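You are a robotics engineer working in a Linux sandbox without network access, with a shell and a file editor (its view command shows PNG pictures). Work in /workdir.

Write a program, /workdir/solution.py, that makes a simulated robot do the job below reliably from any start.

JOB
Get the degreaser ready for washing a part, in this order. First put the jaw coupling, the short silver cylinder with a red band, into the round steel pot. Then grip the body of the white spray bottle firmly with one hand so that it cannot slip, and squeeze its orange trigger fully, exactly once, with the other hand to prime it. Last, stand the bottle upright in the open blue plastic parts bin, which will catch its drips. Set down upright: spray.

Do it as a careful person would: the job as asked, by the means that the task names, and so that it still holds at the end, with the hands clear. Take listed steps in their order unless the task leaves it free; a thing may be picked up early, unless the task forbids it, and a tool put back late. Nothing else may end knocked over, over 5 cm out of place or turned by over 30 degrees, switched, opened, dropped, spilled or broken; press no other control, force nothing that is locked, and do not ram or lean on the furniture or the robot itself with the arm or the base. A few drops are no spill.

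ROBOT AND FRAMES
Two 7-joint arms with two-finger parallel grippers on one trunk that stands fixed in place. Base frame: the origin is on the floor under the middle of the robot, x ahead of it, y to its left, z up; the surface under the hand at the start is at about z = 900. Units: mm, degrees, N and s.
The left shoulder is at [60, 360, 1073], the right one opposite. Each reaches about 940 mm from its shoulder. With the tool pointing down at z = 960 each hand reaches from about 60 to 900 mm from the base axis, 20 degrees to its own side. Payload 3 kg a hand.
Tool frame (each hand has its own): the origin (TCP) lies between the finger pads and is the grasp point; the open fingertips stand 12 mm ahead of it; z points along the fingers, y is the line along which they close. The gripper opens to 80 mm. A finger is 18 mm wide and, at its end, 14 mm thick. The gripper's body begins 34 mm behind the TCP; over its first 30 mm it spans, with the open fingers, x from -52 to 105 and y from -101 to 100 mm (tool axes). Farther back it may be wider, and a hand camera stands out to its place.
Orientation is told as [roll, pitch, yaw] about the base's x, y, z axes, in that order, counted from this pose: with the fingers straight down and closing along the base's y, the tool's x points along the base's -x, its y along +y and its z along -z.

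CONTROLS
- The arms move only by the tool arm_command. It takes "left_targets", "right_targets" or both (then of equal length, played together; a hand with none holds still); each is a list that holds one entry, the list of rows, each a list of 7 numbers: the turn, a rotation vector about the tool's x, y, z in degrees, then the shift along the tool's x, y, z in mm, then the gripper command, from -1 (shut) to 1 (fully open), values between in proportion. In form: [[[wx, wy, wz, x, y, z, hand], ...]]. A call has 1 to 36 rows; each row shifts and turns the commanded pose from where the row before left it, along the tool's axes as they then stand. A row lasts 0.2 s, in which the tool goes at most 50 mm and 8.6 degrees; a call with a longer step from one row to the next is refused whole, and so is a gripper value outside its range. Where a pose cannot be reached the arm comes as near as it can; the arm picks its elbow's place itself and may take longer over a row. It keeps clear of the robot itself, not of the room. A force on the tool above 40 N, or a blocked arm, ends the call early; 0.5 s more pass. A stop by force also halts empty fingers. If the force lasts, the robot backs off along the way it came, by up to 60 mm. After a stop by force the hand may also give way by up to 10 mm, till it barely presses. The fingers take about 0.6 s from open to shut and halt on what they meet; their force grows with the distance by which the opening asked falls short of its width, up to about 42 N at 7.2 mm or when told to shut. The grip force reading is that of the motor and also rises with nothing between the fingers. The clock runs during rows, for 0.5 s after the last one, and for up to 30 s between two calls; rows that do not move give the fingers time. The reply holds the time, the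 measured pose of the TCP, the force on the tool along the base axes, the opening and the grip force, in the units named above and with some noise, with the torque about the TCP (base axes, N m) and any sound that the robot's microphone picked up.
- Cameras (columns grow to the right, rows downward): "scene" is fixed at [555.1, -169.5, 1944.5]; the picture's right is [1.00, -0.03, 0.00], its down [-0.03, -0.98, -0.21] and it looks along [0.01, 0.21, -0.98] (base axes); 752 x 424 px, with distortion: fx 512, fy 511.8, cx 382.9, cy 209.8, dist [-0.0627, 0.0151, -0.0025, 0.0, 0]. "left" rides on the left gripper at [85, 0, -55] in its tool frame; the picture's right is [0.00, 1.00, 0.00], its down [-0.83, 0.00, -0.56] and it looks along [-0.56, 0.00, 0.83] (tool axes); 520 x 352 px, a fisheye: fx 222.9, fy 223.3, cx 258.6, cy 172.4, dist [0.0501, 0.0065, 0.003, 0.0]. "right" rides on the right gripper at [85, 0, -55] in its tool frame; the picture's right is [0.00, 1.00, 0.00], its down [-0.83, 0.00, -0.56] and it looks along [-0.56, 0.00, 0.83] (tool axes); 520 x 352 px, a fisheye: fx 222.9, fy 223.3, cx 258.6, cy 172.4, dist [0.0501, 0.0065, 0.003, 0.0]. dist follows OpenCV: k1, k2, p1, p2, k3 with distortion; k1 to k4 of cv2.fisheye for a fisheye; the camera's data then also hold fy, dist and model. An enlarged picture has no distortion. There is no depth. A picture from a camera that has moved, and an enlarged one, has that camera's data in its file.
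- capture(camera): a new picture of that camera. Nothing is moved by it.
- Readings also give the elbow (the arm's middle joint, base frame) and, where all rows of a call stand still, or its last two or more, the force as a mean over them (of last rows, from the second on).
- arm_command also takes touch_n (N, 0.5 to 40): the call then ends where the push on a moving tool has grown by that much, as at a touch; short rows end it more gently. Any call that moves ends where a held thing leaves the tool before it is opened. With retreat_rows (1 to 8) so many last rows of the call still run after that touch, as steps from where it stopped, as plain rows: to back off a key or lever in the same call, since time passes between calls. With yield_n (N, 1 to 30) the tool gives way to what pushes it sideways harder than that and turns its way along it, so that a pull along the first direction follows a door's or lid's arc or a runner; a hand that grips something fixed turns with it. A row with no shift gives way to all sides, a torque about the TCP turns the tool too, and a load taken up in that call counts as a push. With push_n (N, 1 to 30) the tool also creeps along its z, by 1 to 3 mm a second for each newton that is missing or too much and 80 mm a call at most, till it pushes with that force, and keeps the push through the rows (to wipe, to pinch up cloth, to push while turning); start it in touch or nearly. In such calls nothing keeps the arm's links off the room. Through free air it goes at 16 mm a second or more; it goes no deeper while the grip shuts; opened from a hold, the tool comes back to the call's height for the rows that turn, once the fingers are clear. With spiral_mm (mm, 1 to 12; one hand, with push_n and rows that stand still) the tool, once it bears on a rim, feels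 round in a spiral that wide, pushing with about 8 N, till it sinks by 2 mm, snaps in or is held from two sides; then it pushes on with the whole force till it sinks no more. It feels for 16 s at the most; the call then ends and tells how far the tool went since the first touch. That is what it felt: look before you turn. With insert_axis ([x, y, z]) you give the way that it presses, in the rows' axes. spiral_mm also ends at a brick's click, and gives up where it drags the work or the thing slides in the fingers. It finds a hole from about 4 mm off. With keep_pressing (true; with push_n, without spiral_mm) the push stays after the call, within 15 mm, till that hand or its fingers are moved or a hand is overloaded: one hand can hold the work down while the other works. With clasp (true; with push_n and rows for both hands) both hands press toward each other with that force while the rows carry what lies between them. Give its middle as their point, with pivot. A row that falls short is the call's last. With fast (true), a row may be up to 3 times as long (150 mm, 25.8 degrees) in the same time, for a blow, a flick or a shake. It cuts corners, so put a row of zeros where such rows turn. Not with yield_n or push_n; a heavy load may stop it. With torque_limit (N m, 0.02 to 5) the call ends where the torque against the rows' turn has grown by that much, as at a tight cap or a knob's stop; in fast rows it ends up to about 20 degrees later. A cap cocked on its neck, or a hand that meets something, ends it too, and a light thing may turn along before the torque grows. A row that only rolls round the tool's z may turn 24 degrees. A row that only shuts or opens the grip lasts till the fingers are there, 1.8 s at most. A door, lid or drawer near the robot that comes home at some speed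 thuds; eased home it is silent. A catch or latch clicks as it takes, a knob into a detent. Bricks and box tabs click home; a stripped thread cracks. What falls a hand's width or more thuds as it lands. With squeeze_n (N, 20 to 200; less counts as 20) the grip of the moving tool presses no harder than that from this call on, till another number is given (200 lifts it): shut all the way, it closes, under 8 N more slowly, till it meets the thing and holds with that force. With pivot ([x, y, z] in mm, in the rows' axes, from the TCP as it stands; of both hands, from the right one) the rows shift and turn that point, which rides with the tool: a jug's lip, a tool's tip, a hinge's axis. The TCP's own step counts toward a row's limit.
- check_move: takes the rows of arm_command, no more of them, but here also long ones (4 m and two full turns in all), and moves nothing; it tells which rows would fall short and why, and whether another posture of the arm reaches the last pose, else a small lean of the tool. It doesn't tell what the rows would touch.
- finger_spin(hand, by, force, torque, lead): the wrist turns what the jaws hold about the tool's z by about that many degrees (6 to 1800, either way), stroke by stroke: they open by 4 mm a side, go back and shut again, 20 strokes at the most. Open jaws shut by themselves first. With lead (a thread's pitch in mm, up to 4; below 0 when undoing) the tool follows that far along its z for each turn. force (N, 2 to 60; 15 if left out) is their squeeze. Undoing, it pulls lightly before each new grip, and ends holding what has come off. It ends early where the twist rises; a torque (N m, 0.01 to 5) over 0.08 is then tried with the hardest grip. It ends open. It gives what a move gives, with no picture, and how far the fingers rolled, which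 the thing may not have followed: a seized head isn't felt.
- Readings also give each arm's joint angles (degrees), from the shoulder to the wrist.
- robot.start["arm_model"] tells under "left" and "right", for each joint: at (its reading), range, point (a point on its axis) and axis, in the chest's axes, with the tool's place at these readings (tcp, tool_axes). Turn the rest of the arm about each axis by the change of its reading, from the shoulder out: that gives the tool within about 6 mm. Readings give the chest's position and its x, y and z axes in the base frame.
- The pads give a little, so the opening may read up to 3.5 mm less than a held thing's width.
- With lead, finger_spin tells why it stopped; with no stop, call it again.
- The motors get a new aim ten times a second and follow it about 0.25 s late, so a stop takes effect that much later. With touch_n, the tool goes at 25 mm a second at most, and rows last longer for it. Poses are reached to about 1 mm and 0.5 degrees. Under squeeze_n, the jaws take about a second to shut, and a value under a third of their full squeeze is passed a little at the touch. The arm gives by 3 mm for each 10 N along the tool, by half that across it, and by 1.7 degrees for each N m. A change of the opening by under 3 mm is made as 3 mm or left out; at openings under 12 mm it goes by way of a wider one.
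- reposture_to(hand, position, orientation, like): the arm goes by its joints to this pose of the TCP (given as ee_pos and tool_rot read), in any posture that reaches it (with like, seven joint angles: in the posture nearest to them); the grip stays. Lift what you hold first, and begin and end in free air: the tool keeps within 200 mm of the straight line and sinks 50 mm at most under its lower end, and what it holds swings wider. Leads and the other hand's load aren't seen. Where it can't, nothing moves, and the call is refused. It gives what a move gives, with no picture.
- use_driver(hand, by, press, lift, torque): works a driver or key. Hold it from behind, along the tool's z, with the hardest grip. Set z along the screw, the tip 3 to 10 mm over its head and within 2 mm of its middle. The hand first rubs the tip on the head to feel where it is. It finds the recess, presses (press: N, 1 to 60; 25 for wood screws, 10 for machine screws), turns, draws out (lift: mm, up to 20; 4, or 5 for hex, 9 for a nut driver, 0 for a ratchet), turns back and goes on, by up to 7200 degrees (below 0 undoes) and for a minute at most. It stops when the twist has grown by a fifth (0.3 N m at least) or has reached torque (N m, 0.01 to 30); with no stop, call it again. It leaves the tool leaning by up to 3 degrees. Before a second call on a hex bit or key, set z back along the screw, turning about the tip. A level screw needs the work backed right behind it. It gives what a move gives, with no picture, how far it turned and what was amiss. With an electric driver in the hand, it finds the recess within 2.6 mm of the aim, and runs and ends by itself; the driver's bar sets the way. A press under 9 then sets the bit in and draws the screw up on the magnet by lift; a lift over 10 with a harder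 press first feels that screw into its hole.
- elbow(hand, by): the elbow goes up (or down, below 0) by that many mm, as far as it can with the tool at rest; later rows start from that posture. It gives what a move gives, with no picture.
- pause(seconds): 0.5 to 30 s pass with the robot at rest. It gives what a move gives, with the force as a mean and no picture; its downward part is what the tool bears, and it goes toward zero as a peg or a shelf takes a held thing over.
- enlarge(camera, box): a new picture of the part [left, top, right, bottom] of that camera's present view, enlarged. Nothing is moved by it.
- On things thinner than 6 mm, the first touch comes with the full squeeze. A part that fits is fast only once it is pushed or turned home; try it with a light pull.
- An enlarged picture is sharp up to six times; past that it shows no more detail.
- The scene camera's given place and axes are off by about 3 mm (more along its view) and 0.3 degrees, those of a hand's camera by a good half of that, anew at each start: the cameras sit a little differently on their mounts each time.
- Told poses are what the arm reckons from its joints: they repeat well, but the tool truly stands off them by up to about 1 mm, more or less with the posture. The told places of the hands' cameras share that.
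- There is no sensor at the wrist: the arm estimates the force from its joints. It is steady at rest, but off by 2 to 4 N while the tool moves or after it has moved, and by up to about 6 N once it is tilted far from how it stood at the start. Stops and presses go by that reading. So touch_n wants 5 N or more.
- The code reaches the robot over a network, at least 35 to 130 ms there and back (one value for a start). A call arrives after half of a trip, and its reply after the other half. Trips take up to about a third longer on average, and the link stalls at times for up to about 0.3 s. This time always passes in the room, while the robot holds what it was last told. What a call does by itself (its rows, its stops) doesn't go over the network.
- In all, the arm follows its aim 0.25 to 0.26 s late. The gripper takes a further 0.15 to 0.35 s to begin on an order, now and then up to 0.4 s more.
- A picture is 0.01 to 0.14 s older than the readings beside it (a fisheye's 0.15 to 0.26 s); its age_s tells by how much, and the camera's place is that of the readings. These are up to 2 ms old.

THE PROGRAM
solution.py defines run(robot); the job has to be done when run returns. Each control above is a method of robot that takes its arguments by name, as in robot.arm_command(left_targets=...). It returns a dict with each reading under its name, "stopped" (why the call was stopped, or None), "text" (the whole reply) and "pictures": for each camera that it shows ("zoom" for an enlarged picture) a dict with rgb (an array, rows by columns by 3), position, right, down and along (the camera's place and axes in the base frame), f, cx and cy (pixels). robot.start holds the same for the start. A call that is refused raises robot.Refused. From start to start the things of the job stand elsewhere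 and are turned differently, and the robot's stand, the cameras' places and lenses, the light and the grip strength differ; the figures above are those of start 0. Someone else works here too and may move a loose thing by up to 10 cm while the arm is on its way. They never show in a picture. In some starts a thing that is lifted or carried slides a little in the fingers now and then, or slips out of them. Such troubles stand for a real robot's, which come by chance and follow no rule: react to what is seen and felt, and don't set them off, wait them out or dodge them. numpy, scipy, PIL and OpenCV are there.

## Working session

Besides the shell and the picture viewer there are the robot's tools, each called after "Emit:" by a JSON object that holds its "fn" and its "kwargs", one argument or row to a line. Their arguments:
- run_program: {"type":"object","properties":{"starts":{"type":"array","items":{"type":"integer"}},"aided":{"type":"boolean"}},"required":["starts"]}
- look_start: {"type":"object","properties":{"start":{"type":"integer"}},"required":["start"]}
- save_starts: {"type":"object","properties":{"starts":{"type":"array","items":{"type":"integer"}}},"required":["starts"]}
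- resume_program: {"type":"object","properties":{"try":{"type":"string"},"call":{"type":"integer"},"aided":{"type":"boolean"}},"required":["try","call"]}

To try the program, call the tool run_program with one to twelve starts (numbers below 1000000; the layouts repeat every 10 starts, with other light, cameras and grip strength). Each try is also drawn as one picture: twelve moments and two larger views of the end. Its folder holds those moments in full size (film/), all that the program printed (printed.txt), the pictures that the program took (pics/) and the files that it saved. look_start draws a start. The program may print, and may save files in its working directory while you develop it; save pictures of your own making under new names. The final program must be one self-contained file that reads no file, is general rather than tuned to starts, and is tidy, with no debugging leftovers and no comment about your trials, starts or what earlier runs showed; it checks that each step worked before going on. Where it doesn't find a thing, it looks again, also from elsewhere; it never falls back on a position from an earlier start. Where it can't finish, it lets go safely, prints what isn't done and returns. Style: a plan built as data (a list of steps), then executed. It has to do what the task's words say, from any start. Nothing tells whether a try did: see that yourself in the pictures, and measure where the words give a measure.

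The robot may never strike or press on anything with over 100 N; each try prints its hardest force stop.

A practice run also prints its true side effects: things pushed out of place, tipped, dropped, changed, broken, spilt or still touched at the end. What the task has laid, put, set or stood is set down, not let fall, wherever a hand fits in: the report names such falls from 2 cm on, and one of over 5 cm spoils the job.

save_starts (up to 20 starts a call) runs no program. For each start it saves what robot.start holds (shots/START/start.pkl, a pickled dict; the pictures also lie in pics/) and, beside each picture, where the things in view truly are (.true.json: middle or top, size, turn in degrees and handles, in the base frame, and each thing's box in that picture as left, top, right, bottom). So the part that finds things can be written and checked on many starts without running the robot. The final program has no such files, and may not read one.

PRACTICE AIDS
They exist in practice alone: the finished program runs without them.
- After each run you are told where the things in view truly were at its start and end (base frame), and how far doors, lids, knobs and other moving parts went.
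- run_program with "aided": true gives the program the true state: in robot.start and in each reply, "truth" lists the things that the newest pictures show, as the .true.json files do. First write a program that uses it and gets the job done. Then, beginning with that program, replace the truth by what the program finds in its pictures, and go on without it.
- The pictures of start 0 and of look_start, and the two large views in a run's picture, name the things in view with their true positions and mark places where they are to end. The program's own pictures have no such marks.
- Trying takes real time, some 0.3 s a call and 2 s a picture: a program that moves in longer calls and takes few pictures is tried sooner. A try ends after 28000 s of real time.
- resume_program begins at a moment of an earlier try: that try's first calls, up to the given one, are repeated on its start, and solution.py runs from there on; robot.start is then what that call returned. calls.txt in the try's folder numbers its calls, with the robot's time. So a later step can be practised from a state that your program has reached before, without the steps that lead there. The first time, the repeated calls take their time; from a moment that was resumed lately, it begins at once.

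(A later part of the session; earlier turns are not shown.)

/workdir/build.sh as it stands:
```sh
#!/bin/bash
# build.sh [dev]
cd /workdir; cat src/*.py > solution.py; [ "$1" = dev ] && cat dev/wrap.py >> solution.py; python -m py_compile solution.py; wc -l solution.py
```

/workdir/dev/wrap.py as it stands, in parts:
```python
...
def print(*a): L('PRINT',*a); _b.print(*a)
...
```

Emit:
{"fn": "run_program", "kwargs": {
  "starts": [112,113,114,115,116,117,118,119,120,121,123,124]
}}

```text
start 112: the program ran to its end; ended at 315 s after 185 calls; force stops 0; side effects: none; picture: runs/030_start112/film.png
truly, at the start (base frame, mm): jaw coupling middle [705.0, -166.0, 928.0], turned -61.0 degrees; oil pot middle [559.0, 322.0, 940.0], turned 90.0 degrees; degreaser spray middle [818.0, -140.0, 1035.0], turned -99.0 degrees; degreaser spray trigger middle [824.0, -103.0, 1125.0], turned to -0.0 degrees (shut 0.0, open 20.0); blue parts bin top [702.0, 117.0, 904.0], turned -20.0 degrees; sponge middle [370.0, -170.0, 916.0]; belt pulley middle [600.0, -321.0, 915.0], turned -93.0 degrees; housing blank middle [350.0, 150.0, 915.0], turned -86.0 degrees; bow shackle middle [470.0, -456.0, 910.0], turned -86.0 degrees; blue parts bin middle [702.0, 117.0, 945.0], turned -20.0 degrees; housing blank middle [350.0, 270.0, 915.0], turned -93.0 degrees; housing blank middle [350.0, 30.0, 915.0], turned -79.0 degrees; bow shackle middle [350.0, -456.0, 910.0], turned -93.0 degrees; hand file middle [750.0, -450.0, 911.0], turned -93.0 degrees
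truly, at the end (base frame, mm): jaw coupling middle [558.0, 320.0, 934.0], turned 75.0 degrees; oil pot middle [559.0, 322.0, 940.0], turned 90.0 degrees; degreaser spray middle [706.0, 120.0, 1039.0], turned -80.0 degrees; degreaser spray trigger middle [700.0, 156.0, 1129.0], turned to -0.0 degrees (shut 0.0, open 20.0); blue parts bin top [702.0, 117.0, 904.0], turned -20.0 degrees; bow shackle middle [350.0, -456.0, 910.0], turned -93.0 degrees; housing blank middle [350.0, 270.0, 915.0], turned -93.0 degrees; bow shackle middle [470.0, -456.0, 910.0], turned -86.0 degrees
truly, parts that move: degreaser spray trigger turns from 0 (shut) to 20 (open) degrees: -0 at the start, -0 to 20 on the way, -0 at the end
Done: put the jaw coupling into the pot
Done: hold the bottle and squeeze its trigger once
Done: stand the bottle in the bin

start 113: the program ran to its end; ended at 456 s after 249 calls; force stops 0; side effects: none; picture: runs/030_start113/film.png
truly, at the start (base frame, mm): jaw coupling middle [756.0, -225.0, 928.0], turned -11.0 degrees; oil pot middle [569.0, 132.0, 940.0], turned -155.0 degrees; degreaser spray middle [799.0, 96.0, 1035.0], turned -8.0 degrees; degreaser spray trigger middle [762.0, 101.0, 1125.0], turned to -0.0 degrees (shut 0.0, open 20.0); blue parts bin top [908.0, 296.0, 904.0], turned 2.0 degrees; housing blank middle [400.0, 220.0, 915.0], turned -93.0 degrees; belt pulley middle [650.0, -234.0, 915.0], turned -93.0 degrees; sponge middle [420.0, -220.0, 916.0]; housing blank middle [400.0, 100.0, 915.0], turned -86.0 degrees; housing blank middle [400.0, -20.0, 915.0], turned -79.0 degrees
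truly, at the end (base frame, mm): jaw coupling middle [568.0, 134.0, 934.0], turned 91.0 degrees; oil pot middle [569.0, 133.0, 940.0], turned -155.0 degrees; degreaser spray middle [914.0, 285.0, 1039.0], turned 94.0 degrees; degreaser spray trigger middle [916.0, 248.0, 1129.0], turned to -0.0 degrees (shut 0.0, open 20.0); bow shackle middle [400.0, -506.0, 910.0], turned -93.0 degrees; housing blank middle [400.0, 220.0, 915.0], turned -93.0 degrees; bow shackle middle [520.0, -506.0, 910.0], turned -86.0 degrees; sponge middle [420.0, -220.0, 916.0]
truly, parts that move: degreaser spray trigger turns from 0 (shut) to 20 (open) degrees: -0 at the start, -0 to 20 on the way, -0 at the end; main bench gauge drawer slides from 0 (shut) to 400 (open) mm: 0 at the start, 0 to 0 on the way, 0 at the end; main bench screw drawer slides from 0 (shut) to 400 (open) mm: 0 at the start, 0 to 0 on the way, 0 at the end
Setback: the coupling is no longer where it was
Done: put the jaw coupling into the pot
Done: hold the bottle and squeeze its trigger once
Done: stand the bottle in the bin

start 114: the program ran to its end; ended at 352 s after 208 calls; force stops 0; side effects: none; picture: runs/030_start114/film.png
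truly, at the start (base frame, mm): jaw coupling middle [713.0, -268.0, 928.0], turned -34.0 degrees; oil pot middle [631.0, -39.0, 940.0], turned -26.0 degrees; degreaser spray middle [792.0, -142.0, 1035.0], turned -75.0 degrees; degreaser spray trigger middle [783.0, -106.0, 1125.0], turned to -0.0 degrees (shut 0.0, open 20.0); blue parts bin top [849.0, 167.0, 904.0], turned 77.0 degrees; belt pulley middle [600.0, -399.0, 915.0], turned -93.0 degrees; sponge middle [370.0, -220.0, 916.0]; bow shackle middle [470.0, -506.0, 910.0], turned -86.0 degrees; housing blank middle [350.0, 100.0, 915.0], turned -86.0 degrees; housing blank middle [350.0, 220.0, 915.0], turned -93.0 degrees; hand file middle [750.0, -500.0, 911.0], turned -93.0 degrees; housing blank middle [350.0, -20.0, 915.0], turned -79.0 degrees; bow shackle middle [350.0, -506.0, 910.0], turned -93.0 degrees
truly, at the end (base frame, mm): jaw coupling middle [635.0, -41.0, 934.0], turned 14.0 degrees; oil pot middle [633.0, -39.0, 940.0], turned -27.0 degrees; degreaser spray middle [845.0, 167.0, 1039.0], turned 9.0 degrees; degreaser spray trigger middle [809.0, 161.0, 1129.0], turned to -0.0 degrees (shut 0.0, open 20.0); bow shackle middle [350.0, -506.0, 910.0], turned -93.0 degrees; bow shackle middle [470.0, -506.0, 910.0], turned -86.0 degrees; housing blank middle [350.0, 220.0, 915.0], turned -93.0 degrees; sponge middle [370.0, -220.0, 916.0]
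truly, parts that move: degreaser spray trigger turns from 0 (shut) to 20 (open) degrees: -0 at the start, -0 to 20 on the way, -0 at the end
Setback: the coupling is no longer where it was
Done: put the jaw coupling into the pot
Done: hold the bottle and squeeze its trigger once
Done: stand the bottle in the bin

start 115: the program ran to its end; ended at 334 s after 187 calls; force stops 0; side effects: none; picture: runs/030_start115/film.png
truly, at the start (base frame, mm): jaw coupling middle [633.0, -123.0, 928.0], turned -78.0 degrees; oil pot middle [642.0, 31.0, 940.0], turned 53.0 degrees; degreaser spray middle [758.0, -119.0, 1035.0], turned -178.0 degrees; degreaser spray trigger middle [795.0, -118.0, 1125.0], turned to -0.0 degrees (shut 0.0, open 20.0); blue parts bin top [812.0, 240.0, 904.0], turned -160.0 degrees; belt pulley middle [650.0, -406.0, 915.0], turned -93.0 degrees; sponge middle [420.0, -220.0, 916.0]; bow shackle middle [520.0, -506.0, 910.0], turned -86.0 degrees; housing blank middle [400.0, 220.0, 915.0], turned -93.0 degrees; housing blank middle [400.0, 100.0, 915.0], turned -86.0 degrees; bow shackle middle [400.0, -506.0, 910.0], turned -93.0 degrees; blue parts bin middle [812.0, 240.0, 945.0], turned -160.0 degrees; hand file middle [800.0, -500.0, 911.0], turned -93.0 degrees; housing blank middle [400.0, -20.0, 915.0], turned -79.0 degrees
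truly, at the end (base frame, mm): jaw coupling middle [640.0, 30.0, 934.0], turned -45.0 degrees; oil pot middle [641.0, 31.0, 940.0], turned 53.0 degrees; degreaser spray middle [815.0, 232.0, 1039.0], turned 130.0 degrees; degreaser spray trigger middle [839.0, 204.0, 1129.0], turned to -0.0 degrees (shut 0.0, open 20.0); bow shackle middle [400.0, -506.0, 910.0], turned -93.0 degrees; housing blank middle [400.0, 220.0, 915.0], turned -93.0 degrees; bow shackle middle [520.0, -506.0, 910.0], turned -86.0 degrees; sponge middle [420.0, -220.0, 916.0]
truly, parts that move: degreaser spray trigger turns from 0 (shut) to 20 (open) degrees: -0 at the start, -0 to 20 on the way, -0 at the end; main bench screw drawer slides from 0 (shut) to 400 (open) mm: 0 at the start, 0 to 0 on the way, 0 at the end
Done: put the jaw coupling into the pot
Done: hold the bottle and squeeze its trigger once
Done: stand the bottle in the bin

start 116: the program ran to its end; ended at 319 s after 185 calls; force stops 0; side effects: none; picture: runs/030_start116/film.png
truly, at the start (base frame, mm): jaw coupling middle [773.0, -247.0, 928.0], turned -154.0 degrees; oil pot middle [523.0, -22.0, 940.0], turned 19.0 degrees; degreaser spray middle [721.0, 122.0, 1035.0], turned -177.0 degrees; degreaser spray trigger middle [758.0, 124.0, 1125.0], turned to -0.0 degrees (shut 0.0, open 20.0); blue parts bin top [502.0, 312.0, 904.0], turned -168.0 degrees; blue parts bin middle [502.0, 312.0, 945.0], turned -168.0 degrees; housing blank middle [350.0, 220.0, 915.0], turned -93.0 degrees; housing blank middle [350.0, 100.0, 915.0], turned -86.0 degrees; sponge middle [370.0, -220.0, 916.0]; housing blank middle [350.0, -20.0, 915.0], turned -79.0 degrees; belt pulley middle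 [600.0, -261.0, 915.0], turned -93.0 degrees
truly, at the end (base frame, mm): jaw coupling middle [523.0, -22.0, 934.0], turned -135.0 degrees; oil pot middle [523.0, -22.0, 940.0], turned 19.0 degrees; degreaser spray middle [503.0, 319.0, 1039.0], turned -103.0 degrees; degreaser spray trigger middle [511.0, 354.0, 1129.0], turned to -0.0 degrees (shut 0.0, open 20.0); bow shackle middle [350.0, -506.0, 910.0], turned -93.0 degrees; bow shackle middle [470.0, -506.0, 910.0], turned -86.0 degrees; housing blank middle [350.0, 220.0, 915.0], turned -93.0 degrees; sponge middle [370.0, -220.0, 916.0]; blue parts bin middle [502.0, 312.0, 945.0], turned -168.0 degrees
truly, parts that move: degreaser spray trigger turns from 0 (shut) to 20 (open) degrees: -0 at the start, -0 to 20 on the way, -0 at the end
Done: put the jaw coupling into the pot
Done: hold the bottle and squeeze its trigger once
Done: stand the bottle in the bin

start 117: the program ran to its end; ended at 352 s after 210 calls; force stops 0; side effects: none; picture: runs/030_start117/film.png
truly, at the start (base frame, mm): jaw coupling middle [749.0, -318.0, 928.0], turned -164.0 degrees; oil pot middle [695.0, -194.0, 940.0], turned -6.0 degrees; degreaser spray middle [574.0, -213.0, 1035.0], turned 121.0 degrees; degreaser spray trigger middle [593.0, -245.0, 1125.0], turned to -0.0 degrees (shut 0.0, open 20.0); blue parts bin top [718.0, 249.0, 904.0], turned 144.0 degrees; sponge middle [420.0, -220.0, 916.0]; bow shackle middle [520.0, -506.0, 910.0], turned -86.0 degrees; belt pulley middle [650.0, -472.0, 915.0], turned -93.0 degrees; bow shackle middle [400.0, -506.0, 910.0], turned -93.0 degrees; blue parts bin middle [718.0, 249.0, 945.0], turned 144.0 degrees; housing blank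 middle [400.0, 100.0, 915.0], turned -86.0 degrees; housing blank middle [400.0, 220.0, 915.0], turned -93.0 degrees; housing blank middle [400.0, -20.0, 915.0], turned -79.0 degrees; hand file middle [800.0, -500.0, 911.0], turned -93.0 degrees
truly, at the end (base frame, mm): jaw coupling middle [693.0, -195.0, 934.0], turned -150.0 degrees; oil pot middle [694.0, -195.0, 940.0], turned -6.0 degrees; degreaser spray middle [726.0, 252.0, 1039.0], turned -144.0 degrees; degreaser spray trigger middle [756.0, 274.0, 1129.0], turned to -0.0 degrees (shut 0.0, open 20.0); bow shackle middle [400.0, -506.0, 910.0], turned -93.0 degrees; housing blank middle [400.0, 220.0, 915.0], turned -93.0 degrees; bow shackle middle [520.0, -506.0, 910.0], turned -86.0 degrees; sponge middle [420.0, -220.0, 916.0]
truly, parts that move: degreaser spray trigger turns from 0 (shut) to 20 (open) degrees: -0 at the start, -0 to 20 on the way, -0 at the end; main bench screw drawer slides from 0 (shut) to 400 (open) mm: 0 at the start, 0 to 0 on the way, 0 at the end
Setback: the coupling is no longer where it was
Done: put the jaw coupling into the pot
Done: hold the bottle and squeeze its trigger once
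Done: stand the bottle in the bin

start 118: the program ran to its end; ended at 346 s after 198 calls; force stops 0; side effects: none; picture: runs/030_start118/film.png
truly, at the start (base frame, mm): jaw coupling middle [649.0, 133.0, 928.0], turned -96.0 degrees; oil pot middle [611.0, 271.0, 940.0], turned -123.0 degrees; degreaser spray middle [756.0, 94.0, 1035.0], turned -146.0 degrees; degreaser spray trigger middle [787.0, 115.0, 1125.0], turned to -0.0 degrees (shut 0.0, open 20.0); blue parts bin top [874.0, 326.0, 904.0], turned -112.0 degrees; housing blank middle [450.0, 270.0, 915.0], turned -93.0 degrees; sponge middle [470.0, -170.0, 916.0]; housing blank middle [450.0, 30.0, 915.0], turned -79.0 degrees; housing blank middle [450.0, 150.0, 915.0], turned -86.0 degrees; belt pulley middle [700.0, -166.0, 915.0], turned -93.0 degrees
truly, at the end (base frame, mm): jaw coupling middle [611.0, 271.0, 934.0], turned -131.0 degrees; oil pot middle [611.0, 271.0, 940.0], turned -123.0 degrees; degreaser spray middle [882.0, 324.0, 1039.0], turned 174.0 degrees; degreaser spray trigger middle [918.0, 321.0, 1129.0], turned to -0.0 degrees (shut 0.0, open 20.0); bow shackle middle [450.0, -456.0, 910.0], turned -93.0 degrees; housing blank middle [450.0, 270.0, 915.0], turned -93.0 degrees
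truly, parts that move: degreaser spray trigger turns from 0 (shut) to 20 (open) degrees: -0 at the start, -0 to 20 on the way, -0 at the end; main bench screw drawer slides from 0 (shut) to 400 (open) mm: 0 at the start, 0 to 0 on the way, 0 at the end
Done: put the jaw coupling into the pot
Done: hold the bottle and squeeze its trigger once
Done: stand the bottle in the bin

start 119: the program ran to its end; ended at 343 s after 191 calls; force stops 0; side effects: none; picture: runs/030_start119/film.png
truly, at the start (base frame, mm): jaw coupling middle [770.0, -253.0, 928.0], turned -48.0 degrees; oil pot middle [469.0, 163.0, 940.0], turned 77.0 degrees; degreaser spray middle [706.0, -118.0, 1035.0], turned -170.0 degrees; degreaser spray trigger middle [743.0, -111.0, 1125.0], turned to -0.0 degrees (shut 0.0, open 20.0); blue parts bin top [675.0, 209.0, 904.0], turned -15.0 degrees; belt pulley middle [600.0, -253.0, 915.0], turned -93.0 degrees; blue parts bin middle [675.0, 209.0, 945.0], turned -15.0 degrees; sponge middle [370.0, -270.0, 916.0]; housing blank middle [350.0, 170.0, 915.0], turned -93.0 degrees; housing blank middle [350.0, 50.0, 915.0], turned -86.0 degrees; housing blank middle [350.0, -70.0, 915.0], turned -79.0 degrees
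truly, at the end (base frame, mm): jaw coupling middle [471.0, 163.0, 934.0], turned 30.0 degrees; oil pot middle [471.0, 163.0, 940.0], turned 78.0 degrees; degreaser spray middle [682.0, 214.0, 1039.0], turned -143.0 degrees; degreaser spray trigger middle [711.0, 236.0, 1129.0], turned to -0.0 degrees (shut 0.0, open 20.0); blue parts bin top [675.0, 209.0, 904.0], turned -15.0 degrees; bow shackle middle [350.0, -556.0, 910.0], turned -93.0 degrees; sponge middle [370.0, -270.0, 916.0]; bow shackle middle [470.0, -556.0, 910.0], turned -86.0 degrees
truly, parts that move: degreaser spray trigger turns from 0 (shut) to 20 (open) degrees: -0 at the start, -0 to 20 on the way, -0 at the end
Done: put the jaw coupling into the pot
Done: hold the bottle and squeeze its trigger once
Done: stand the bottle in the bin

start 120: the program ran to its end; ended at 339 s after 191 calls; force stops 0; side effects: none; picture: runs/030_start120/film.png
truly, at the start (base frame, mm): jaw coupling middle [775.0, -229.0, 928.0], turned 113.0 degrees; oil pot middle [574.0, 49.0, 940.0], turned -29.0 degrees; degreaser spray middle [752.0, 116.0, 1035.0], turned 1.0 degrees; degreaser spray trigger middle [715.0, 115.0, 1125.0], turned to -0.0 degrees (shut 0.0, open 20.0); blue parts bin top [635.0, 256.0, 904.0], turned -98.0 degrees; blue parts bin middle [635.0, 256.0, 945.0], turned -98.0 degrees; housing blank middle [400.0, 220.0, 915.0], turned -93.0 degrees; belt pulley middle [591.0, -320.0, 915.0], turned -93.0 degrees; sponge middle [420.0, -220.0, 916.0]; housing blank middle [400.0, 100.0, 915.0], turned -86.0 degrees; housing blank middle [400.0, -20.0, 915.0], turned -79.0 degrees
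truly, at the end (base frame, mm): jaw coupling middle [574.0, 47.0, 934.0], turned 137.0 degrees; oil pot middle [574.0, 49.0, 940.0], turned -29.0 degrees; degreaser spray middle [637.0, 257.0, 1039.0], turned -9.0 degrees; degreaser spray trigger middle [601.0, 262.0, 1129.0], turned to -0.0 degrees (shut 0.0, open 20.0); bow shackle middle [400.0, -506.0, 910.0], turned -93.0 degrees; housing blank middle [400.0, 220.0, 915.0], turned -93.0 degrees; bow shackle middle [520.0, -506.0, 910.0], turned -86.0 degrees; sponge middle [420.0, -220.0, 916.0]
truly, parts that move: degreaser spray trigger turns from 0 (shut) to 20 (open) degrees: -0 at the start, -0 to 20 on the way, -0 at the end; main bench screw drawer slides from 0 (shut) to 400 (open) mm: 0 at the start, 0 to 0 on the way, 0 at the end
Done: put the jaw coupling into the pot
Done: hold the bottle and squeeze its trigger once
Done: stand the bottle in the bin

start 121: the program ran to its end; ended at 333 s after 186 calls; force stops 0; side effects: none; picture: runs/030_start121/film.png
truly, at the start (base frame, mm): jaw coupling middle [690.0, -462.0, 928.0], turned 85.0 degrees; oil pot middle [616.0, -112.0, 940.0], turned -19.0 degrees; degreaser spray middle [796.0, -220.0, 1035.0], turned 179.0 degrees; degreaser spray trigger middle [833.0, -221.0, 1125.0], turned to -0.0 degrees (shut 0.0, open 20.0); blue parts bin top [626.0, 244.0, 904.0], turned 126.0 degrees; blue parts bin middle [626.0, 244.0, 945.0], turned 126.0 degrees; sponge middle [370.0, -270.0, 916.0]; belt pulley middle [600.0, -456.0, 915.0], turned -93.0 degrees; bow shackle middle [470.0, -556.0, 910.0], turned -86.0 degrees; housing blank middle [350.0, 50.0, 915.0], turned -86.0 degrees; housing blank middle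 [350.0, 170.0, 915.0], turned -93.0 degrees; bow shackle middle [350.0, -556.0, 910.0], turned -93.0 degrees; housing blank middle [350.0, -70.0, 915.0], turned -79.0 degrees
truly, at the end (base frame, mm): jaw coupling middle [614.0, -113.0, 934.0], turned 120.0 degrees; oil pot middle [616.0, -112.0, 940.0], turned -19.0 degrees; degreaser spray middle [630.0, 248.0, 1039.0], turned -131.0 degrees; degreaser spray trigger middle [655.0, 275.0, 1129.0], turned to -0.0 degrees (shut 0.0, open 20.0); bow shackle middle [350.0, -556.0, 910.0], turned -93.0 degrees; sponge middle [370.0, -270.0, 916.0]; bow shackle middle [470.0, -556.0, 910.0], turned -86.0 degrees
truly, parts that move: degreaser spray trigger turns from 0 (shut) to 20 (open) degrees: -0 at the start, -0 to 20 on the way, -0 at the end
Done: put the jaw coupling into the pot
Done: hold the bottle and squeeze its trigger once
Done: stand the bottle in the bin

start 123: the program ran to its end; ended at 404 s after 218 calls; force stops 0; side effects: none; picture: runs/030_start123/film.png
truly, at the start (base frame, mm): jaw coupling middle [756.0, -225.0, 928.0], turned -11.0 degrees; oil pot middle [569.0, 132.0, 940.0], turned -155.0 degrees; degreaser spray middle [799.0, 96.0, 1035.0], turned -8.0 degrees; degreaser spray trigger middle [762.0, 101.0, 1125.0], turned to -0.0 degrees (shut 0.0, open 20.0); blue parts bin top [908.0, 296.0, 904.0], turned 2.0 degrees; housing blank middle [400.0, -20.0, 915.0], turned -79.0 degrees; sponge middle [420.0, -220.0, 916.0]; housing blank middle [400.0, 100.0, 915.0], turned -86.0 degrees; belt pulley middle [650.0, -234.0, 915.0], turned -93.0 degrees; housing blank middle [400.0, 220.0, 915.0], turned -93.0 degrees
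truly, at the end (base frame, mm): jaw coupling middle [571.0, 139.0, 934.0], turned 61.0 degrees; oil pot middle [570.0, 132.0, 940.0], turned -155.0 degrees; degreaser spray middle [909.0, 289.0, 1039.0], turned 113.0 degrees; degreaser spray trigger middle [923.0, 255.0, 1129.0], turned to -0.0 degrees (shut 0.0, open 20.0); bow shackle middle [400.0, -506.0, 910.0], turned -93.0 degrees; housing blank middle [400.0, 220.0, 915.0], turned -93.0 degrees; bow shackle middle [520.0, -506.0, 910.0], turned -86.0 degrees; sponge middle [420.0, -220.0, 916.0]
truly, parts that move: degreaser spray trigger turns from 0 (shut) to 20 (open) degrees: -0 at the start, -0 to 20 on the way, -0 at the end; main bench screw drawer slides from 0 (shut) to 400 (open) mm: 0 at the start, 0 to 0 on the way, 0 at the end
Done: put the jaw coupling into the pot
Done: hold the bottle and squeeze its trigger once
Done: stand the bottle in the bin

start 124: the program ran to its end; ended at 340 s after 191 calls; force stops 1, the hardest at 40 N; side effects: none; picture: runs/030_start124/film.png
truly, at the start (base frame, mm): jaw coupling middle [713.0, -268.0, 928.0], turned -34.0 degrees; oil pot middle [631.0, -39.0, 940.0], turned -26.0 degrees; degreaser spray middle [792.0, -142.0, 1035.0], turned -75.0 degrees; degreaser spray trigger middle [783.0, -106.0, 1125.0], turned to -0.0 degrees (shut 0.0, open 20.0); blue parts bin top [849.0, 167.0, 904.0], turned 77.0 degrees; belt pulley middle [600.0, -399.0, 915.0], turned -93.0 degrees; housing blank middle [350.0, 100.0, 915.0], turned -86.0 degrees; sponge middle [370.0, -220.0, 916.0]; housing blank middle [350.0, 220.0, 915.0], turned -93.0 degrees; bow shackle middle [470.0, -506.0, 910.0], turned -86.0 degrees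; blue parts bin middle [849.0, 167.0, 945.0], turned 77.0 degrees; housing blank middle [350.0, -20.0, 915.0], turned -79.0 degrees; hand file middle [750.0, -500.0, 911.0], turned -93.0 degrees; bow shackle middle [350.0, -506.0, 910.0], turned -93.0 degrees
truly, at the end (base frame, mm): jaw coupling middle [629.0, -40.0, 934.0], turned 30.0 degrees; oil pot middle [631.0, -39.0, 940.0], turned -26.0 degrees; degreaser spray middle [845.0, 170.0, 1039.0], turned 10.0 degrees; degreaser spray trigger middle [808.0, 164.0, 1129.0], turned to -0.0 degrees (shut 0.0, open 20.0); bow shackle middle [350.0, -506.0, 910.0], turned -93.0 degrees; bow shackle middle [470.0, -506.0, 910.0], turned -86.0 degrees; housing blank middle [350.0, 220.0, 915.0], turned -93.0 degrees; sponge middle [370.0, -220.0, 916.0]
truly, parts that move: degreaser spray trigger turns from 0 (shut) to 20 (open) degrees: -0 at the start, -0 to 20 on the way, -0 at the end
Done: put the jaw coupling into the pot
Done: hold the bottle and squeeze its trigger once
Done: stand the bottle in the bin
```

```bash
cd /workdir && cat dev/wrap.py; awk '{printf "%s:%s:%s ", $1,$2,substr($4,1,3)}' runs/030_start124/calls.txt | fold -w 200; echo; grep -n -i "force" runs/027_start61/log.txt | grep -i stop | cut -c1-400 | head
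```

```text
# ======== development logging only ========
import time as _time, pickle as _pickle, builtins as _b, traceback as _tb
_log=open('log.txt','w',buffering=1); _T={}; _now=[0.0]; _n=[0]
def L(*a): _b.print(f'[{_n[0]:3d} {_now[0]:5.0f}]',*a,file=_log)
def print(*a): L('PRINT',*a); _b.print(*a)
_NAMES={'jaw coupling':'coupling','oil pot':'pot','degreaser spray':'bottle','blue parts bin':'bin'}
def _truth(r):
    for t in r.get('truth') or []:
        n=_NAMES.get(t['name'])
        if t['name']=='degreaser spray trigger': _T['trigger']=t['now']
        if not n: continue
        c=t.get('centre',t.get('top')); z=t['foot_top_z'][0] if 'foot_top_z' in t else 900.
        p=np.array([c[0],c[1],z,t['yaw']],float)
        if n=='bottle': p[3]=(p[3]+360)%360-180; p[:2]-=3.0*unit(p[3])[:2]
        if n=='bin': p[3]=wrap(p[3]-90)
        _C[n]=np.array(c,float); _T[n]=p; _T[n+'_tilt']=t.get('tilt',0)
def _err(n,p):
    if n not in _T: return ''
    e=p-_T[n]; e[3]=wrap(e[3]) if n in('bottle','bin') else 0
    return f'err {np.round(e,1).tolist()} tilt {_T[n+"_tilt"]}'
class _Robot:
    def __init__(s,r): s._r=r; s.start=r.start; s.Refused=r.Refused; s.pics=[]; _truth(r.start)
    def __getattr__(s,k):
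        def f(**kw):
            _n[0]+=1; r=getattr(s._r,k)(**kw); _now[0]=r.get('time_s',_now[0]); _truth(r)
            if r.get('stopped') and 'as much as was asked' not in r['stopped']: L('STOP',r['stopped'])
            for line in r['text'].splitlines():
                if line.startswith('heard') or 'leant' in line: L(line)
            if r.get('pictures'): s.pics.append((_n[0],k,kw,r['pictures'],dict(_T)))
            return r
        return f
def _patch(cls,name,after):
    f=getattr(cls,name)
    def g(self,*a,**k):
        t=_time.process_time(); r=f(self,*a,**k); after(self,r,_time.process_time()-t,*a,**k); return r
    setattr(cls,name,g)
_patch(Job,'survey',lambda s,r,t: [L('survey',n,np.round(p).tolist(),_err(n,p)) for n,p in s.bench.things.items()]+[L('  cpu',round(t,1),'joints',[np.round(np.degrees(h.joints)).tolist() for h in s.hands])])
_patch(Job,'sight',lambda s,r,t,h,n,*a: L('track',h.name,n,r is not None,np.round(s.bench.things[n] if r is None else r).tolist(),_err(n,s.bench.things[n] if r is None else r),'tcp z',h.pose[2]))
_patch(Job,'look_for_changes',lambda s,r,t,*ns: L('changes',r,[(n,_err(n,s.bench.things[n])) for n in ns]))
_patch(Hand,'shut',lambda s,r,t: L('shut',s.name,r,s.squeeze))
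_patch(Hand,'feel',lambda s,r,t,goal,force: L('feel',s.name,'left',round(r,1),'z',s.pose[2],'w',s.width,s.reading[s.name+'_force']))
class _Free:
    def cases(s,c): return s
    def gap(s,b,table=True): return np.full(len(b),999.)
_mv=Hand.move
def _move(self,goal,step=FAST):
    far=np.linalg.norm(goal-self.pose)>60
    if far: j,c=self.arm.trace(self.joints,self.pose,[(goal,_Free(),None)]); 
    try: _mv(self,goal,step)
    finally:
        if far: L('move',self.name,np.round(goal).tolist(),'off',round(float(np.linalg.norm(goal-self.pose)),1),'dq',np.round(np.degrees(abs(self.joints-j[0]).max())),'w',self.width)
Hand.move=_move
def _G(g): return f'{g.hand.name} {g.grip.part.name.split()[-1]} turn {g.grip.turn} tilt {g.grip.tilt} over {g.overhead:.0f}'
def _say(a):
    _cur[0]=a
    if isinstance(a,Carry): return f'CARRY {a.thing} {_G(a.grasp)} {np.round(a.source).tolist()} -> {np.round(a.target).tolist()} {a.container}'
    return f'PRIME {_G(a.hold)} | {_G(a.squeeze)}'
_cur=[None]; _C={}; _last=[None]
_snd=Hand._send
def _send(self,rows,**o):
    r=_snd(self,rows,**o); a=_cur[0]
    if isinstance(a,Carry) and a.grasp.hand is self and a.thing in _C and self.grip_order==-1:
        rel=(_C[a.thing]-self.pose[:3])@np.array([unit(self.pose[3]),unit(self.pose[3]+90),[0,0,1]]).T
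        now=np.array([*rel,_T[a.thing+'_tilt']])
        if _last[0] is None or abs(now-_last[0]).max()>1.9: L('  inhand',np.round(now).tolist(),'z',self.pose[2],'w',self.width); _last[0]=now
    return r
Hand._send=_send
for _k,_f in list(SKILLS.items()):
    SKILLS[_k]=lambda job,a,_f=_f:(L(_say(a)),_f(job,a))
_run=run
def run(robot):
    r=_Robot(robot)
    try: _run(r)
    except Exception: L(_tb.format_exc()); raise
    finally:
        for p in r.pics:
            for pic in p[3].values(): pic['rgb']=cv2.imencode('.png',pic['rgb'])[1]
        _pickle.dump(r.pics,open('pics.pkl','wb'))
1:1.2:arm 2:4.5:arm 3:5.5:rep 4:6.7:arm 5:9.5:arm 6:10.3:rep 7:11.3:pau 8:11.4:cap 9:11.5:cap 10:11.6:cap 11:17.7:enl 12:18.1:enl 13:18.4:enl 14:23.3:arm 15:25.7:arm 16:26.8:pau 17:26.8:cap 18:29.0:ar
m 19:30.1:pau 20:30.2:cap 21:34.4:arm 22:35.5:pau 23:35.5:cap 24:37.8:arm 25:41.3:arm 26:42.9:arm 27:46.5:arm 28:49.0:arm 29:52.7:arm 30:53.4:arm 31:57.0:arm 32:58.1:pau 33:58.1:cap 34:59.2:arm 35:60.
3:pau 36:60.4:cap 37:61.3:arm 38:68.2:arm 39:70.7:arm 40:73.8:arm 41:74.9:pau 42:75.0:cap 43:76.1:pau 44:76.1:cap 45:79.1:arm 46:81.7:arm 47:82.7:arm 48:83.5:rep 49:84.6:pau 50:84.7:cap 51:84.8:cap 52
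:84.8:cap 53:89.4:enl 54:89.7:enl 55:114.6:arm 56:121.2:arm 57:123.6:arm 58:124.7:pau 59:124.8:cap 60:126.6:arm 61:127.7:pau 62:127.7:cap 63:129.3:arm 64:130.4:pau 65:130.4:cap 66:131.8:arm 67:132.9:p
au 68:133.0:cap 69:135.3:arm 70:136.4:pau 71:136.5:cap 72:143.2:arm 73:144.9:arm 74:146.8:arm 75:148.2:arm 76:151.6:arm 77:155.1:arm 78:156.4:arm 79:158.2:arm 80:161.3:arm 81:162.4:pau 82:162.4:cap 83
:168.8:arm 84:169.9:pau 85:170.0:cap 86:170.1:cap 87:170.2:cap 88:174.9:enl 89:175.3:enl 90:175.6:enl 91:178.3:arm 92:184.8:arm 93:185.6:arm 94:186.7:pau 95:186.7:cap 96:188.5:arm 97:189.6:pau 98:189.
7:cap 99:191.2:arm 100:192.3:pau 101:192.3:cap 102:193.8:arm 103:194.8:pau 104:194.9:cap 105:197.2:arm 106:198.3:pau 107:198.3:cap 108:200.9:arm 109:206.3:arm 110:208.8:arm 111:209.9:pau 112:210.0:cap
 113:211.8:arm 114:212.8:pau 115:212.9:cap 116:214.5:arm 117:215.6:pau 118:215.6:cap 119:217.0:arm 120:218.1:pau 121:218.1:cap 122:220.6:arm 123:221.6:pau 124:221.7:cap 125:222.9:pau 126:223.9:arm 127
:226.1:arm 128:228.1:arm 129:229.0:arm 130:232.2:arm 131:234.0:arm 132:236.2:arm 133:238.9:arm 134:240.2:rep 135:241.8:arm 136:244.9:arm 137:248.4:arm 138:251.7:arm 139:253.3:arm 140:254.4:pau 141:254
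.4:cap 142:254.5:cap 143:254.6:cap 144:259.1:enl 145:259.5:enl 146:259.8:enl 147:262.5:arm 148:267.2:arm 149:269.8:arm 150:270.9:pau 151:270.9:cap 152:272.8:arm 153:273.9:pau 154:273.9:cap 155:275.5:a
rm 156:276.6:pau 157:276.6:cap 158:278.0:arm 159:279.0:pau 160:279.2:cap 161:281.5:arm 162:282.6:pau 163:282.7:cap 164:284.1:arm 165:285.7:arm 166:291.8:arm 167:295.7:arm 168:296.4:arm 169:302.8:arm 1
70:303.9:pau 171:304.0:cap 172:304.0:cap 173:304.1:cap 174:312.7:arm 175:316.0:arm 176:318.4:arm 177:319.8:arm 178:323.0:arm 179:324.0:pau 180:324.1:cap 181:327.9:arm 182:329.4:arm 183:332.4:arm 184:3
33.2:rep 185:334.2:pau 186:334.3:cap 187:334.4:cap 188:334.5:cap 189:339.4:enl 190:339.6:enl 191:340.0:enl 
69:[111   242] STOP stopped in row 1 (right hand): the force on the tool passed its limit at 40 N (the readings are from after the stop); the commanded pose is now the measured one
```

View /workdir/runs/030_start124/film.png

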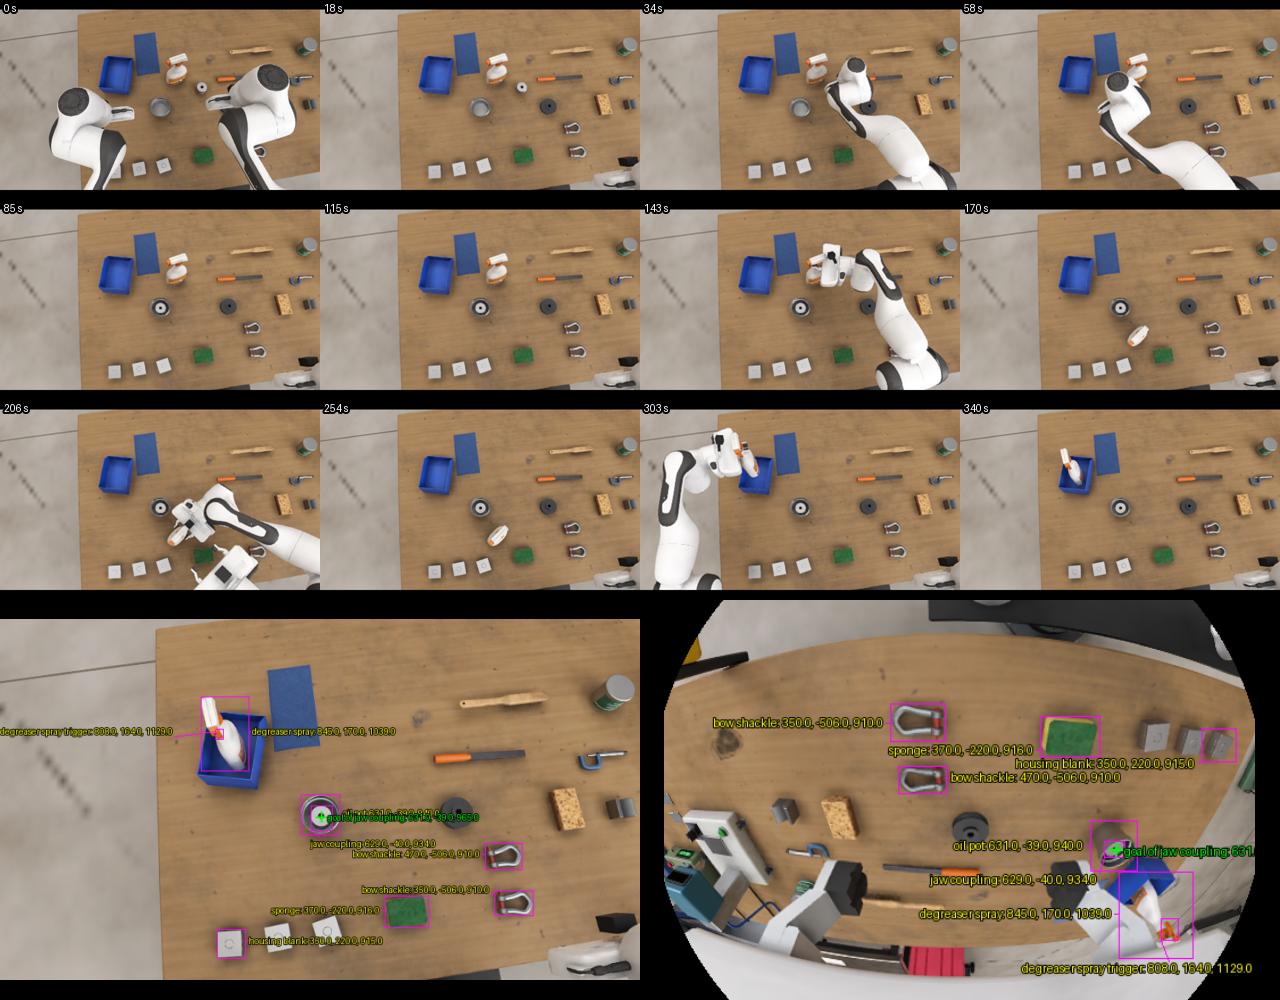

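```bash
cd /workdir && sed -n 58,90p runs/027_start61/log.txt | cut -c1-220; cat > solution.py <<'E'
def run(robot):
    r = robot.start
    print(r["text"][:1500])
E
```

```text
[ 93   210] move right [691.0, -461.0, 999.0, 0.0, 90.0] off 0.6 dq 0.0 w 79.7
[ 95   212] track right coupling True [690.0, -461.0, 900.0, 0.0] err [0.2, 1.0, 0.0, 0.0] tilt 0 tcp z 999.0
[ 96   216] feel right left 0.3 z 954.0 w 79.7 [-1.0, 1.4, 0.6]
[ 98   217] track right coupling True [688.0, -461.0, 900.0, 0.0] err [-2.2, 0.6, 0.0, 0.0] tilt 0 tcp z 954.1
[ 99   219]   inhand [-0.0, 0.0, -26.0, 0.0] z 954.3 w 37.8
[ 99   219] shut right 37.8 41.3
[100   223] move right [690.0, -461.0, 1065.0, -0.0, 90.0] off 1.2 dq 0.0 w 37.8
[103   230] move right [613.0, -116.0, 1065.0, 30.0, 90.0] off 0.6 dq 1.0 w 37.8
[105   231] track right pot True [615.0, -112.0, 900.0, 0.0] err [-1.4, 0.2, 0.0, 0.0] tilt 0 tcp z 1064.3
[108   233] track right pot True [615.0, -112.0, 900.0, 0.0] err [-0.8, 0.3, 0.0, 0.0] tilt 0 tcp z 1054.7
[110   241] feel right left 0.8 z 966.2 w 37.8 [-1.5, 0.3, -3.5]
[111   242] STOP stopped in row 1 (right hand): the force on the tool passed its limit at 40 N (the readings are from after the stop); the commanded pose is now the measured one
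[113   246] move right [616.0, -112.0, 1075.0, 30.0, 90.0] off 0.8 dq 0.0 w 42.9
[115   248] track right coupling True [614.0, -112.0, 906.0, 0.0] err [0.4, 0.5, 0.0, 0.0] tilt 0 tcp z 1074.8
[117   249] track right pot True [615.0, -112.0, 900.0, 0.0] err [-0.7, 0.4, 0.0, 0.0] tilt 0 tcp z 1074.9
[118   251] move right [614.0, -211.0, 1201.0, 17.0, 90.0] off 1.4 dq 0.0 w 42.9
[119   254] move right [379.0, -355.0, 1265.0, 3.0, 90.0] off 0.7 dq 1.0 w 42.9
[120   255] move right [300.0, -430.0, 1290.0, -0.0, 90.0] off 0.6 dq 0.0 w 42.9
[127   257] survey pot [613.0, -116.0, 900.0, 0.0] err [-3.1, -4.1, 0.0, 0.0] tilt 0
[127   257] survey bottle [474.0, -328.0, 900.0, 72.0] err [-0.0, -1.1, 0.0, 0.2] tilt 0
[127   257] survey bin [626.0, 243.0, 900.0, 37.0] err [-0.4, -1.4, 0.0, 1.3] tilt 0
[127   257]   cpu 5.1 joints [[0.0, -52.0, -8.0, 129.0, -7.0, 103.0, -6.0], [0.0, -52.0, -8.0, 129.0, -7.0, 103.0, -6.0]]
[127   257] PRINT Done: put the jaw coupling into the pot
[127   257] PRIME right body turn 0 tilt 30 over 150 | left trigger turn -90 tilt 15 over 150
[129   270] move right [436.0, -447.0, 1204.0, 72.0, 30.0] off 1.4 dq 0.0 w 80.0
[130   273] move right [436.0, -447.0, 1054.0, 72.0, 30.0] off 0.5 dq 1.0 w 80.0
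[132   274] track right bottle True [475.0, -324.0, 900.0, 72.0] err [0.9, 2.4, 0.0, -0.3] tilt 0 tcp z 1054.6
[135   277] track right bottle True [474.0, -324.0, 900.0, 74.0] err [0.1, 2.5, 0.0, 2.4] tilt 0 tcp z 1037.0
[138   280] track right bottle True [474.0, -324.0, 900.0, 74.0] err [0.1, 3.3, 0.0, 2.4] tilt 0 tcp z 1022.0
[141   282] track right bottle True [474.0, -325.0, 900.0, 74.0] err [-0.2, 2.1, 0.0, 2.1] tilt 0 tcp z 1009.3
[142   285] feel right left 0.3 z 999.8 w 80.0 [-1.6, -1.3, -1.9]
[144   286] track right bottle True [474.0, -324.0, 900.0, 76.0] err [-0.2, 2.8, 0.0, 3.9] tilt 0 tcp z 999.9
[145   288] shut right 54.4 41.6
```

Emit:
{"fn": "resume_program", "kwargs": {
  "try": "030_start124",
  "call": 108
}}

```text
start 124: the program ran to its end; ended at 201 s after 0 calls; force stops 0; side effects: degreaser is still touched; picture: runs/031_start124/film.png
truly, at the start (base frame, mm): jaw coupling middle [713.0, -268.0, 928.0], turned -34.0 degrees; oil pot middle [631.0, -39.0, 940.0], turned -26.0 degrees; degreaser spray middle [792.0, -142.0, 1035.0], turned -75.0 degrees; degreaser spray trigger middle [783.0, -106.0, 1125.0], turned to -0.0 degrees (shut 0.0, open 20.0); blue parts bin top [849.0, 167.0, 904.0], turned 77.0 degrees; belt pulley middle [600.0, -399.0, 915.0], turned -93.0 degrees; housing blank middle [350.0, 100.0, 915.0], turned -86.0 degrees; sponge middle [370.0, -220.0, 916.0]; housing blank middle [350.0, 220.0, 915.0], turned -93.0 degrees; bow shackle middle [470.0, -506.0, 910.0], turned -86.0 degrees; blue parts bin middle [849.0, 167.0, 945.0], turned 77.0 degrees; housing blank middle [350.0, -20.0, 915.0], turned -79.0 degrees; hand file middle [750.0, -500.0, 911.0], turned -93.0 degrees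; bow shackle middle [350.0, -506.0, 910.0], turned -93.0 degrees
truly, at the end (base frame, mm): jaw coupling middle [629.0, -40.0, 934.0], turned 30.0 degrees; oil pot middle [631.0, -39.0, 940.0], turned -26.0 degrees; degreaser spray middle [479.0, -100.0, 1035.0], turned -52.0 degrees; degreaser spray trigger middle [456.0, -71.0, 1125.0], turned to -0.0 degrees (shut 0.0, open 20.0); blue parts bin top [849.0, 167.0, 904.0], turned 77.0 degrees; sponge middle [370.0, -220.0, 916.0]; housing blank middle [350.0, -20.0, 915.0], turned -79.0 degrees; housing blank middle [350.0, 100.0, 915.0], turned -86.0 degrees; belt pulley middle [600.0, -399.0, 915.0], turned -93.0 degrees; housing blank middle [350.0, 220.0, 915.0], turned -93.0 degrees; bow shackle middle [470.0, -506.0, 910.0], turned -86.0 degrees; bow shackle middle [350.0, -506.0, 910.0], turned -93.0 degrees; hand file middle [750.0, -500.0, 911.0], turned -93.0 degrees
truly, parts that move: degreaser spray trigger turns from 0 (shut) to 20 (open) degrees: -0 at the start, -0 to -0 on the way, -0 at the end
time_s: 200.9
left_ee_pos: [299.9, 429.9, 1290.2]
left_tool_rot: [0.0, 0.0, 0.0]
left_force: [-1.1, -2.0, 0.2]
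left_mean force: [-1.11, -1.88, 0.19]
left_wrist_torque: [0.3, 0.22, 0.06]
left_grip_width: 79.9
left_grasp_force: 0.0
left_joint angles: [-0.4, -52.2, -7.8, 129.0, -6.3, 103.0, -6.6]
left_elbow: [-139.9, 370.0, 1331.0]
right_ee_pos: [497.3, -124.8, 999.7]
right_tool_rot: [-0.3, -60.0, 127.1]
right_force: [-1.1, -1.4, 0.3]
right_mean force: [-1.1, -1.36, 0.33]
right_wrist_torque: [0.02, -0.09, 0.26]
right_grip_width: 54.4
right_grasp_force: 35.8
right_joint angles: [120.4, -40.4, -103.0, 124.1, 19.2, 67.2, -116.5]
right_elbow: [239.9, -508.1, 1302.0]
right joints allow a turn about the tool's z of: [250.0, -130.0]
chest position: [-0.1, -0.1, 1073.0]
chest axes: [[1.0, 0.0, 0.0], [0.0, 1.0, 0.0], [0.0, 0.0, 1.0]]
```

```bash
cd /workdir && ./build.sh && cmp solution.py solution_final_v2.py && echo restored
```

```text
1525 solution.py
restored
```

```bash
cd /workdir && cat > solution.py <<'E'
def run(robot):
    r = robot.start
    print(r["stopped"], r["time_s"], r["right_ee_pos"], r["right_force"], r["right_grip_width"], r["left_force"], r["left_grip_width"])
E
for s in 114 124; do awk 'NR>1{printf "%s:%s%.1f ", $1,substr($4,1,1),$2-p} {p=$2}' runs/030_start$s/calls.txt | sed 's/ [0-9]*:[pce][0-9.]*//g' | fold -w 200; echo; echo; done
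```

```text
2:a2.9 3:r1.0 4:a1.3 5:a3.0 13:a5.0 14:a2.6 17:a2.2 20:a2.2 25:a6.0 26:a2.6 27:a0.9 35:a5.7 36:a0.7 39:a2.2 42:a4.2 45:a2.2 46:a3.5 47:a1.9 48:a2.7 49:a3.6 52:a1.3 55:a0.9 56:a7.0 57:a1.3 58:a3.2 63:a
1.6 64:a2.5 65:a2.8 66:r0.9 73:a22.9 74:a6.6 75:a2.5 78:a1.5 81:a1.6 84:a1.4 87:a2.3 90:a2.7 91:a1.6 92:a2.2 93:a1.3 94:a3.4 95:a3.3 96:a1.2 97:a1.9 98:a3.2 101:a6.3 109:a2.8 110:a6.5 111:a0.8 114:a1.
6 117:a1.5 120:a1.3 123:a2.4 126:a2.3 127:a5.1 128:a2.6 131:a1.8 134:a1.6 137:a1.3 140:a2.5 144:a0.9 145:a2.4 146:a2.4 147:a1.1 148:a3.1 149:a2.1 150:a2.2 151:a2.5 152:r1.3 153:a1.6 154:a3.1 155:a3.4 
156:a3.2 157:a1.5 165:a3.1 166:a4.8 167:a2.5 170:a1.8 173:a1.7 176:a1.3 179:a2.6 182:a1.4 183:a6.5 184:a3.8 185:a0.8 186:a0.7 187:a6.4 192:a8.4 193:a3.4 194:a2.3 195:a1.2 196:a3.1 199:a3.8 200:a1.3 20
1:a3.0 

2:a3.3 3:r1.0 4:a1.2 5:a2.8 6:r0.8 14:a4.9 15:a2.4 18:a2.2 21:a4.2 24:a2.3 25:a3.5 26:a1.6 27:a3.6 28:a2.5 29:a3.7 30:a0.7 31:a3.6 34:a1.1 37:a0.9 38:a6.9 39:a2.5 40:a3.1 45:a3.0 46:a2.6 47:a1.0 48:r0
.8 55:a24.9 56:a6.6 57:a2.4 60:a1.8 63:a1.6 66:a1.4 69:a2.3 72:a6.7 73:a1.7 74:a1.9 75:a1.4 76:a3.4 77:a3.5 78:a1.3 79:a1.8 80:a3.1 83:a6.4 91:a2.7 92:a6.5 93:a0.8 96:a1.8 99:a1.5 102:a1.5 105:a2.3 10
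8:a2.6 109:a5.4 110:a2.5 113:a1.8 116:a1.6 119:a1.4 122:a2.5 126:a1.0 127:a2.2 128:a2.0 129:a0.9 130:a3.2 131:a1.8 132:a2.2 133:a2.7 134:r1.3 135:a1.6 136:a3.1 137:a3.5 138:a3.3 139:a1.6 147:a2.7 148:
a4.7 149:a2.6 152:a1.9 155:a1.6 158:a1.4 161:a2.3 164:a1.4 165:a1.6 166:a6.1 167:a3.9 168:a0.7 169:a6.4 174:a8.6 175:a3.3 176:a2.4 177:a1.4 178:a3.2 181:a3.8 182:a1.5 183:a3.0 184:r0.8 
```

Emit:
{"fn": "resume_program", "kwargs": {
  "try": "030_start124",
  "call": 39
}}

```text
start 124: the program ran to its end; ended at 71 s after 0 calls; force stops 0; side effects: none; picture: runs/032_start124/film.png
truly, at the start (base frame, mm): jaw coupling middle [713.0, -268.0, 928.0], turned -34.0 degrees; oil pot middle [631.0, -39.0, 940.0], turned -26.0 degrees; degreaser spray middle [792.0, -142.0, 1035.0], turned -75.0 degrees; degreaser spray trigger middle [783.0, -106.0, 1125.0], turned to -0.0 degrees (shut 0.0, open 20.0); blue parts bin top [849.0, 167.0, 904.0], turned 77.0 degrees; belt pulley middle [600.0, -399.0, 915.0], turned -93.0 degrees; housing blank middle [350.0, 100.0, 915.0], turned -86.0 degrees; sponge middle [370.0, -220.0, 916.0]; housing blank middle [350.0, 220.0, 915.0], turned -93.0 degrees; bow shackle middle [470.0, -506.0, 910.0], turned -86.0 degrees; blue parts bin middle [849.0, 167.0, 945.0], turned 77.0 degrees; housing blank middle [350.0, -20.0, 915.0], turned -79.0 degrees; hand file middle [750.0, -500.0, 911.0], turned -93.0 degrees; bow shackle middle [350.0, -506.0, 910.0], turned -93.0 degrees
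truly, at the end (base frame, mm): jaw coupling middle [629.0, -40.0, 934.0], turned 30.0 degrees; oil pot middle [631.0, -39.0, 940.0], turned -26.0 degrees; degreaser spray middle [792.0, -142.0, 1035.0], turned -75.0 degrees; degreaser spray trigger middle [783.0, -106.0, 1125.0], turned to -0.0 degrees (shut 0.0, open 20.0); blue parts bin top [849.0, 167.0, 904.0], turned 77.0 degrees; housing blank middle [350.0, -20.0, 915.0], turned -79.0 degrees; blue parts bin middle [849.0, 167.0, 945.0], turned 77.0 degrees; housing blank middle [350.0, 100.0, 915.0], turned -86.0 degrees; sponge middle [370.0, -220.0, 916.0]; shop rag middle [970.0, 6.0, 901.0], its own corners [[839.0, 66.0, 901.0], [839.0, 63.0, 903.0], [1099.0, 62.0, 903.0], [1100.0, 64.0, 901.0]], 52% lying open; belt pulley middle [600.0, -399.0, 915.0], turned -93.0 degrees; housing blank middle [350.0, 220.0, 915.0], turned -93.0 degrees; hand file middle [750.0, -500.0, 911.0], turned -93.0 degrees
truly, parts that move: degreaser spray trigger turns from 0 (shut) to 20 (open) degrees: -0 at the start, -0 to -0 on the way, -0 at the end
None 70.7 [630.4, -40.0, 971.6] [-2.0, -0.1, 0.4] 41.8 [-1.3, -2.2, -1.1] 79.9
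```

```bash
cd /workdir && ./build.sh && cmp solution.py solution_final_v2.py && echo restored
```

```text
1525 solution.py
restored
```

```bash
cd /workdir && cat > solution.py <<'E'
def run(robot):
    def show(tag, r):
        print(tag, r["stopped"], r["time_s"], r["right_ee_pos"], r["right_force"], r["right_wrist_torque"], r["right_grip_width"], r["right_grasp_force"])
    show("start", robot.start)
    show("pause", robot.pause(seconds=0.5))
    robot.capture(camera="right")
    robot.enlarge(camera="right", box=[160, 150, 360, 330])
    show("open", robot.arm_command(right_targets=[[[0, 0, 0, 0, 0, 0, 0.05]] * 3]))
    show("pause", robot.pause(seconds=0.5))
    robot.enlarge(camera="right", box=[160, 150, 360, 330])
E
```

```text
(no output)
```

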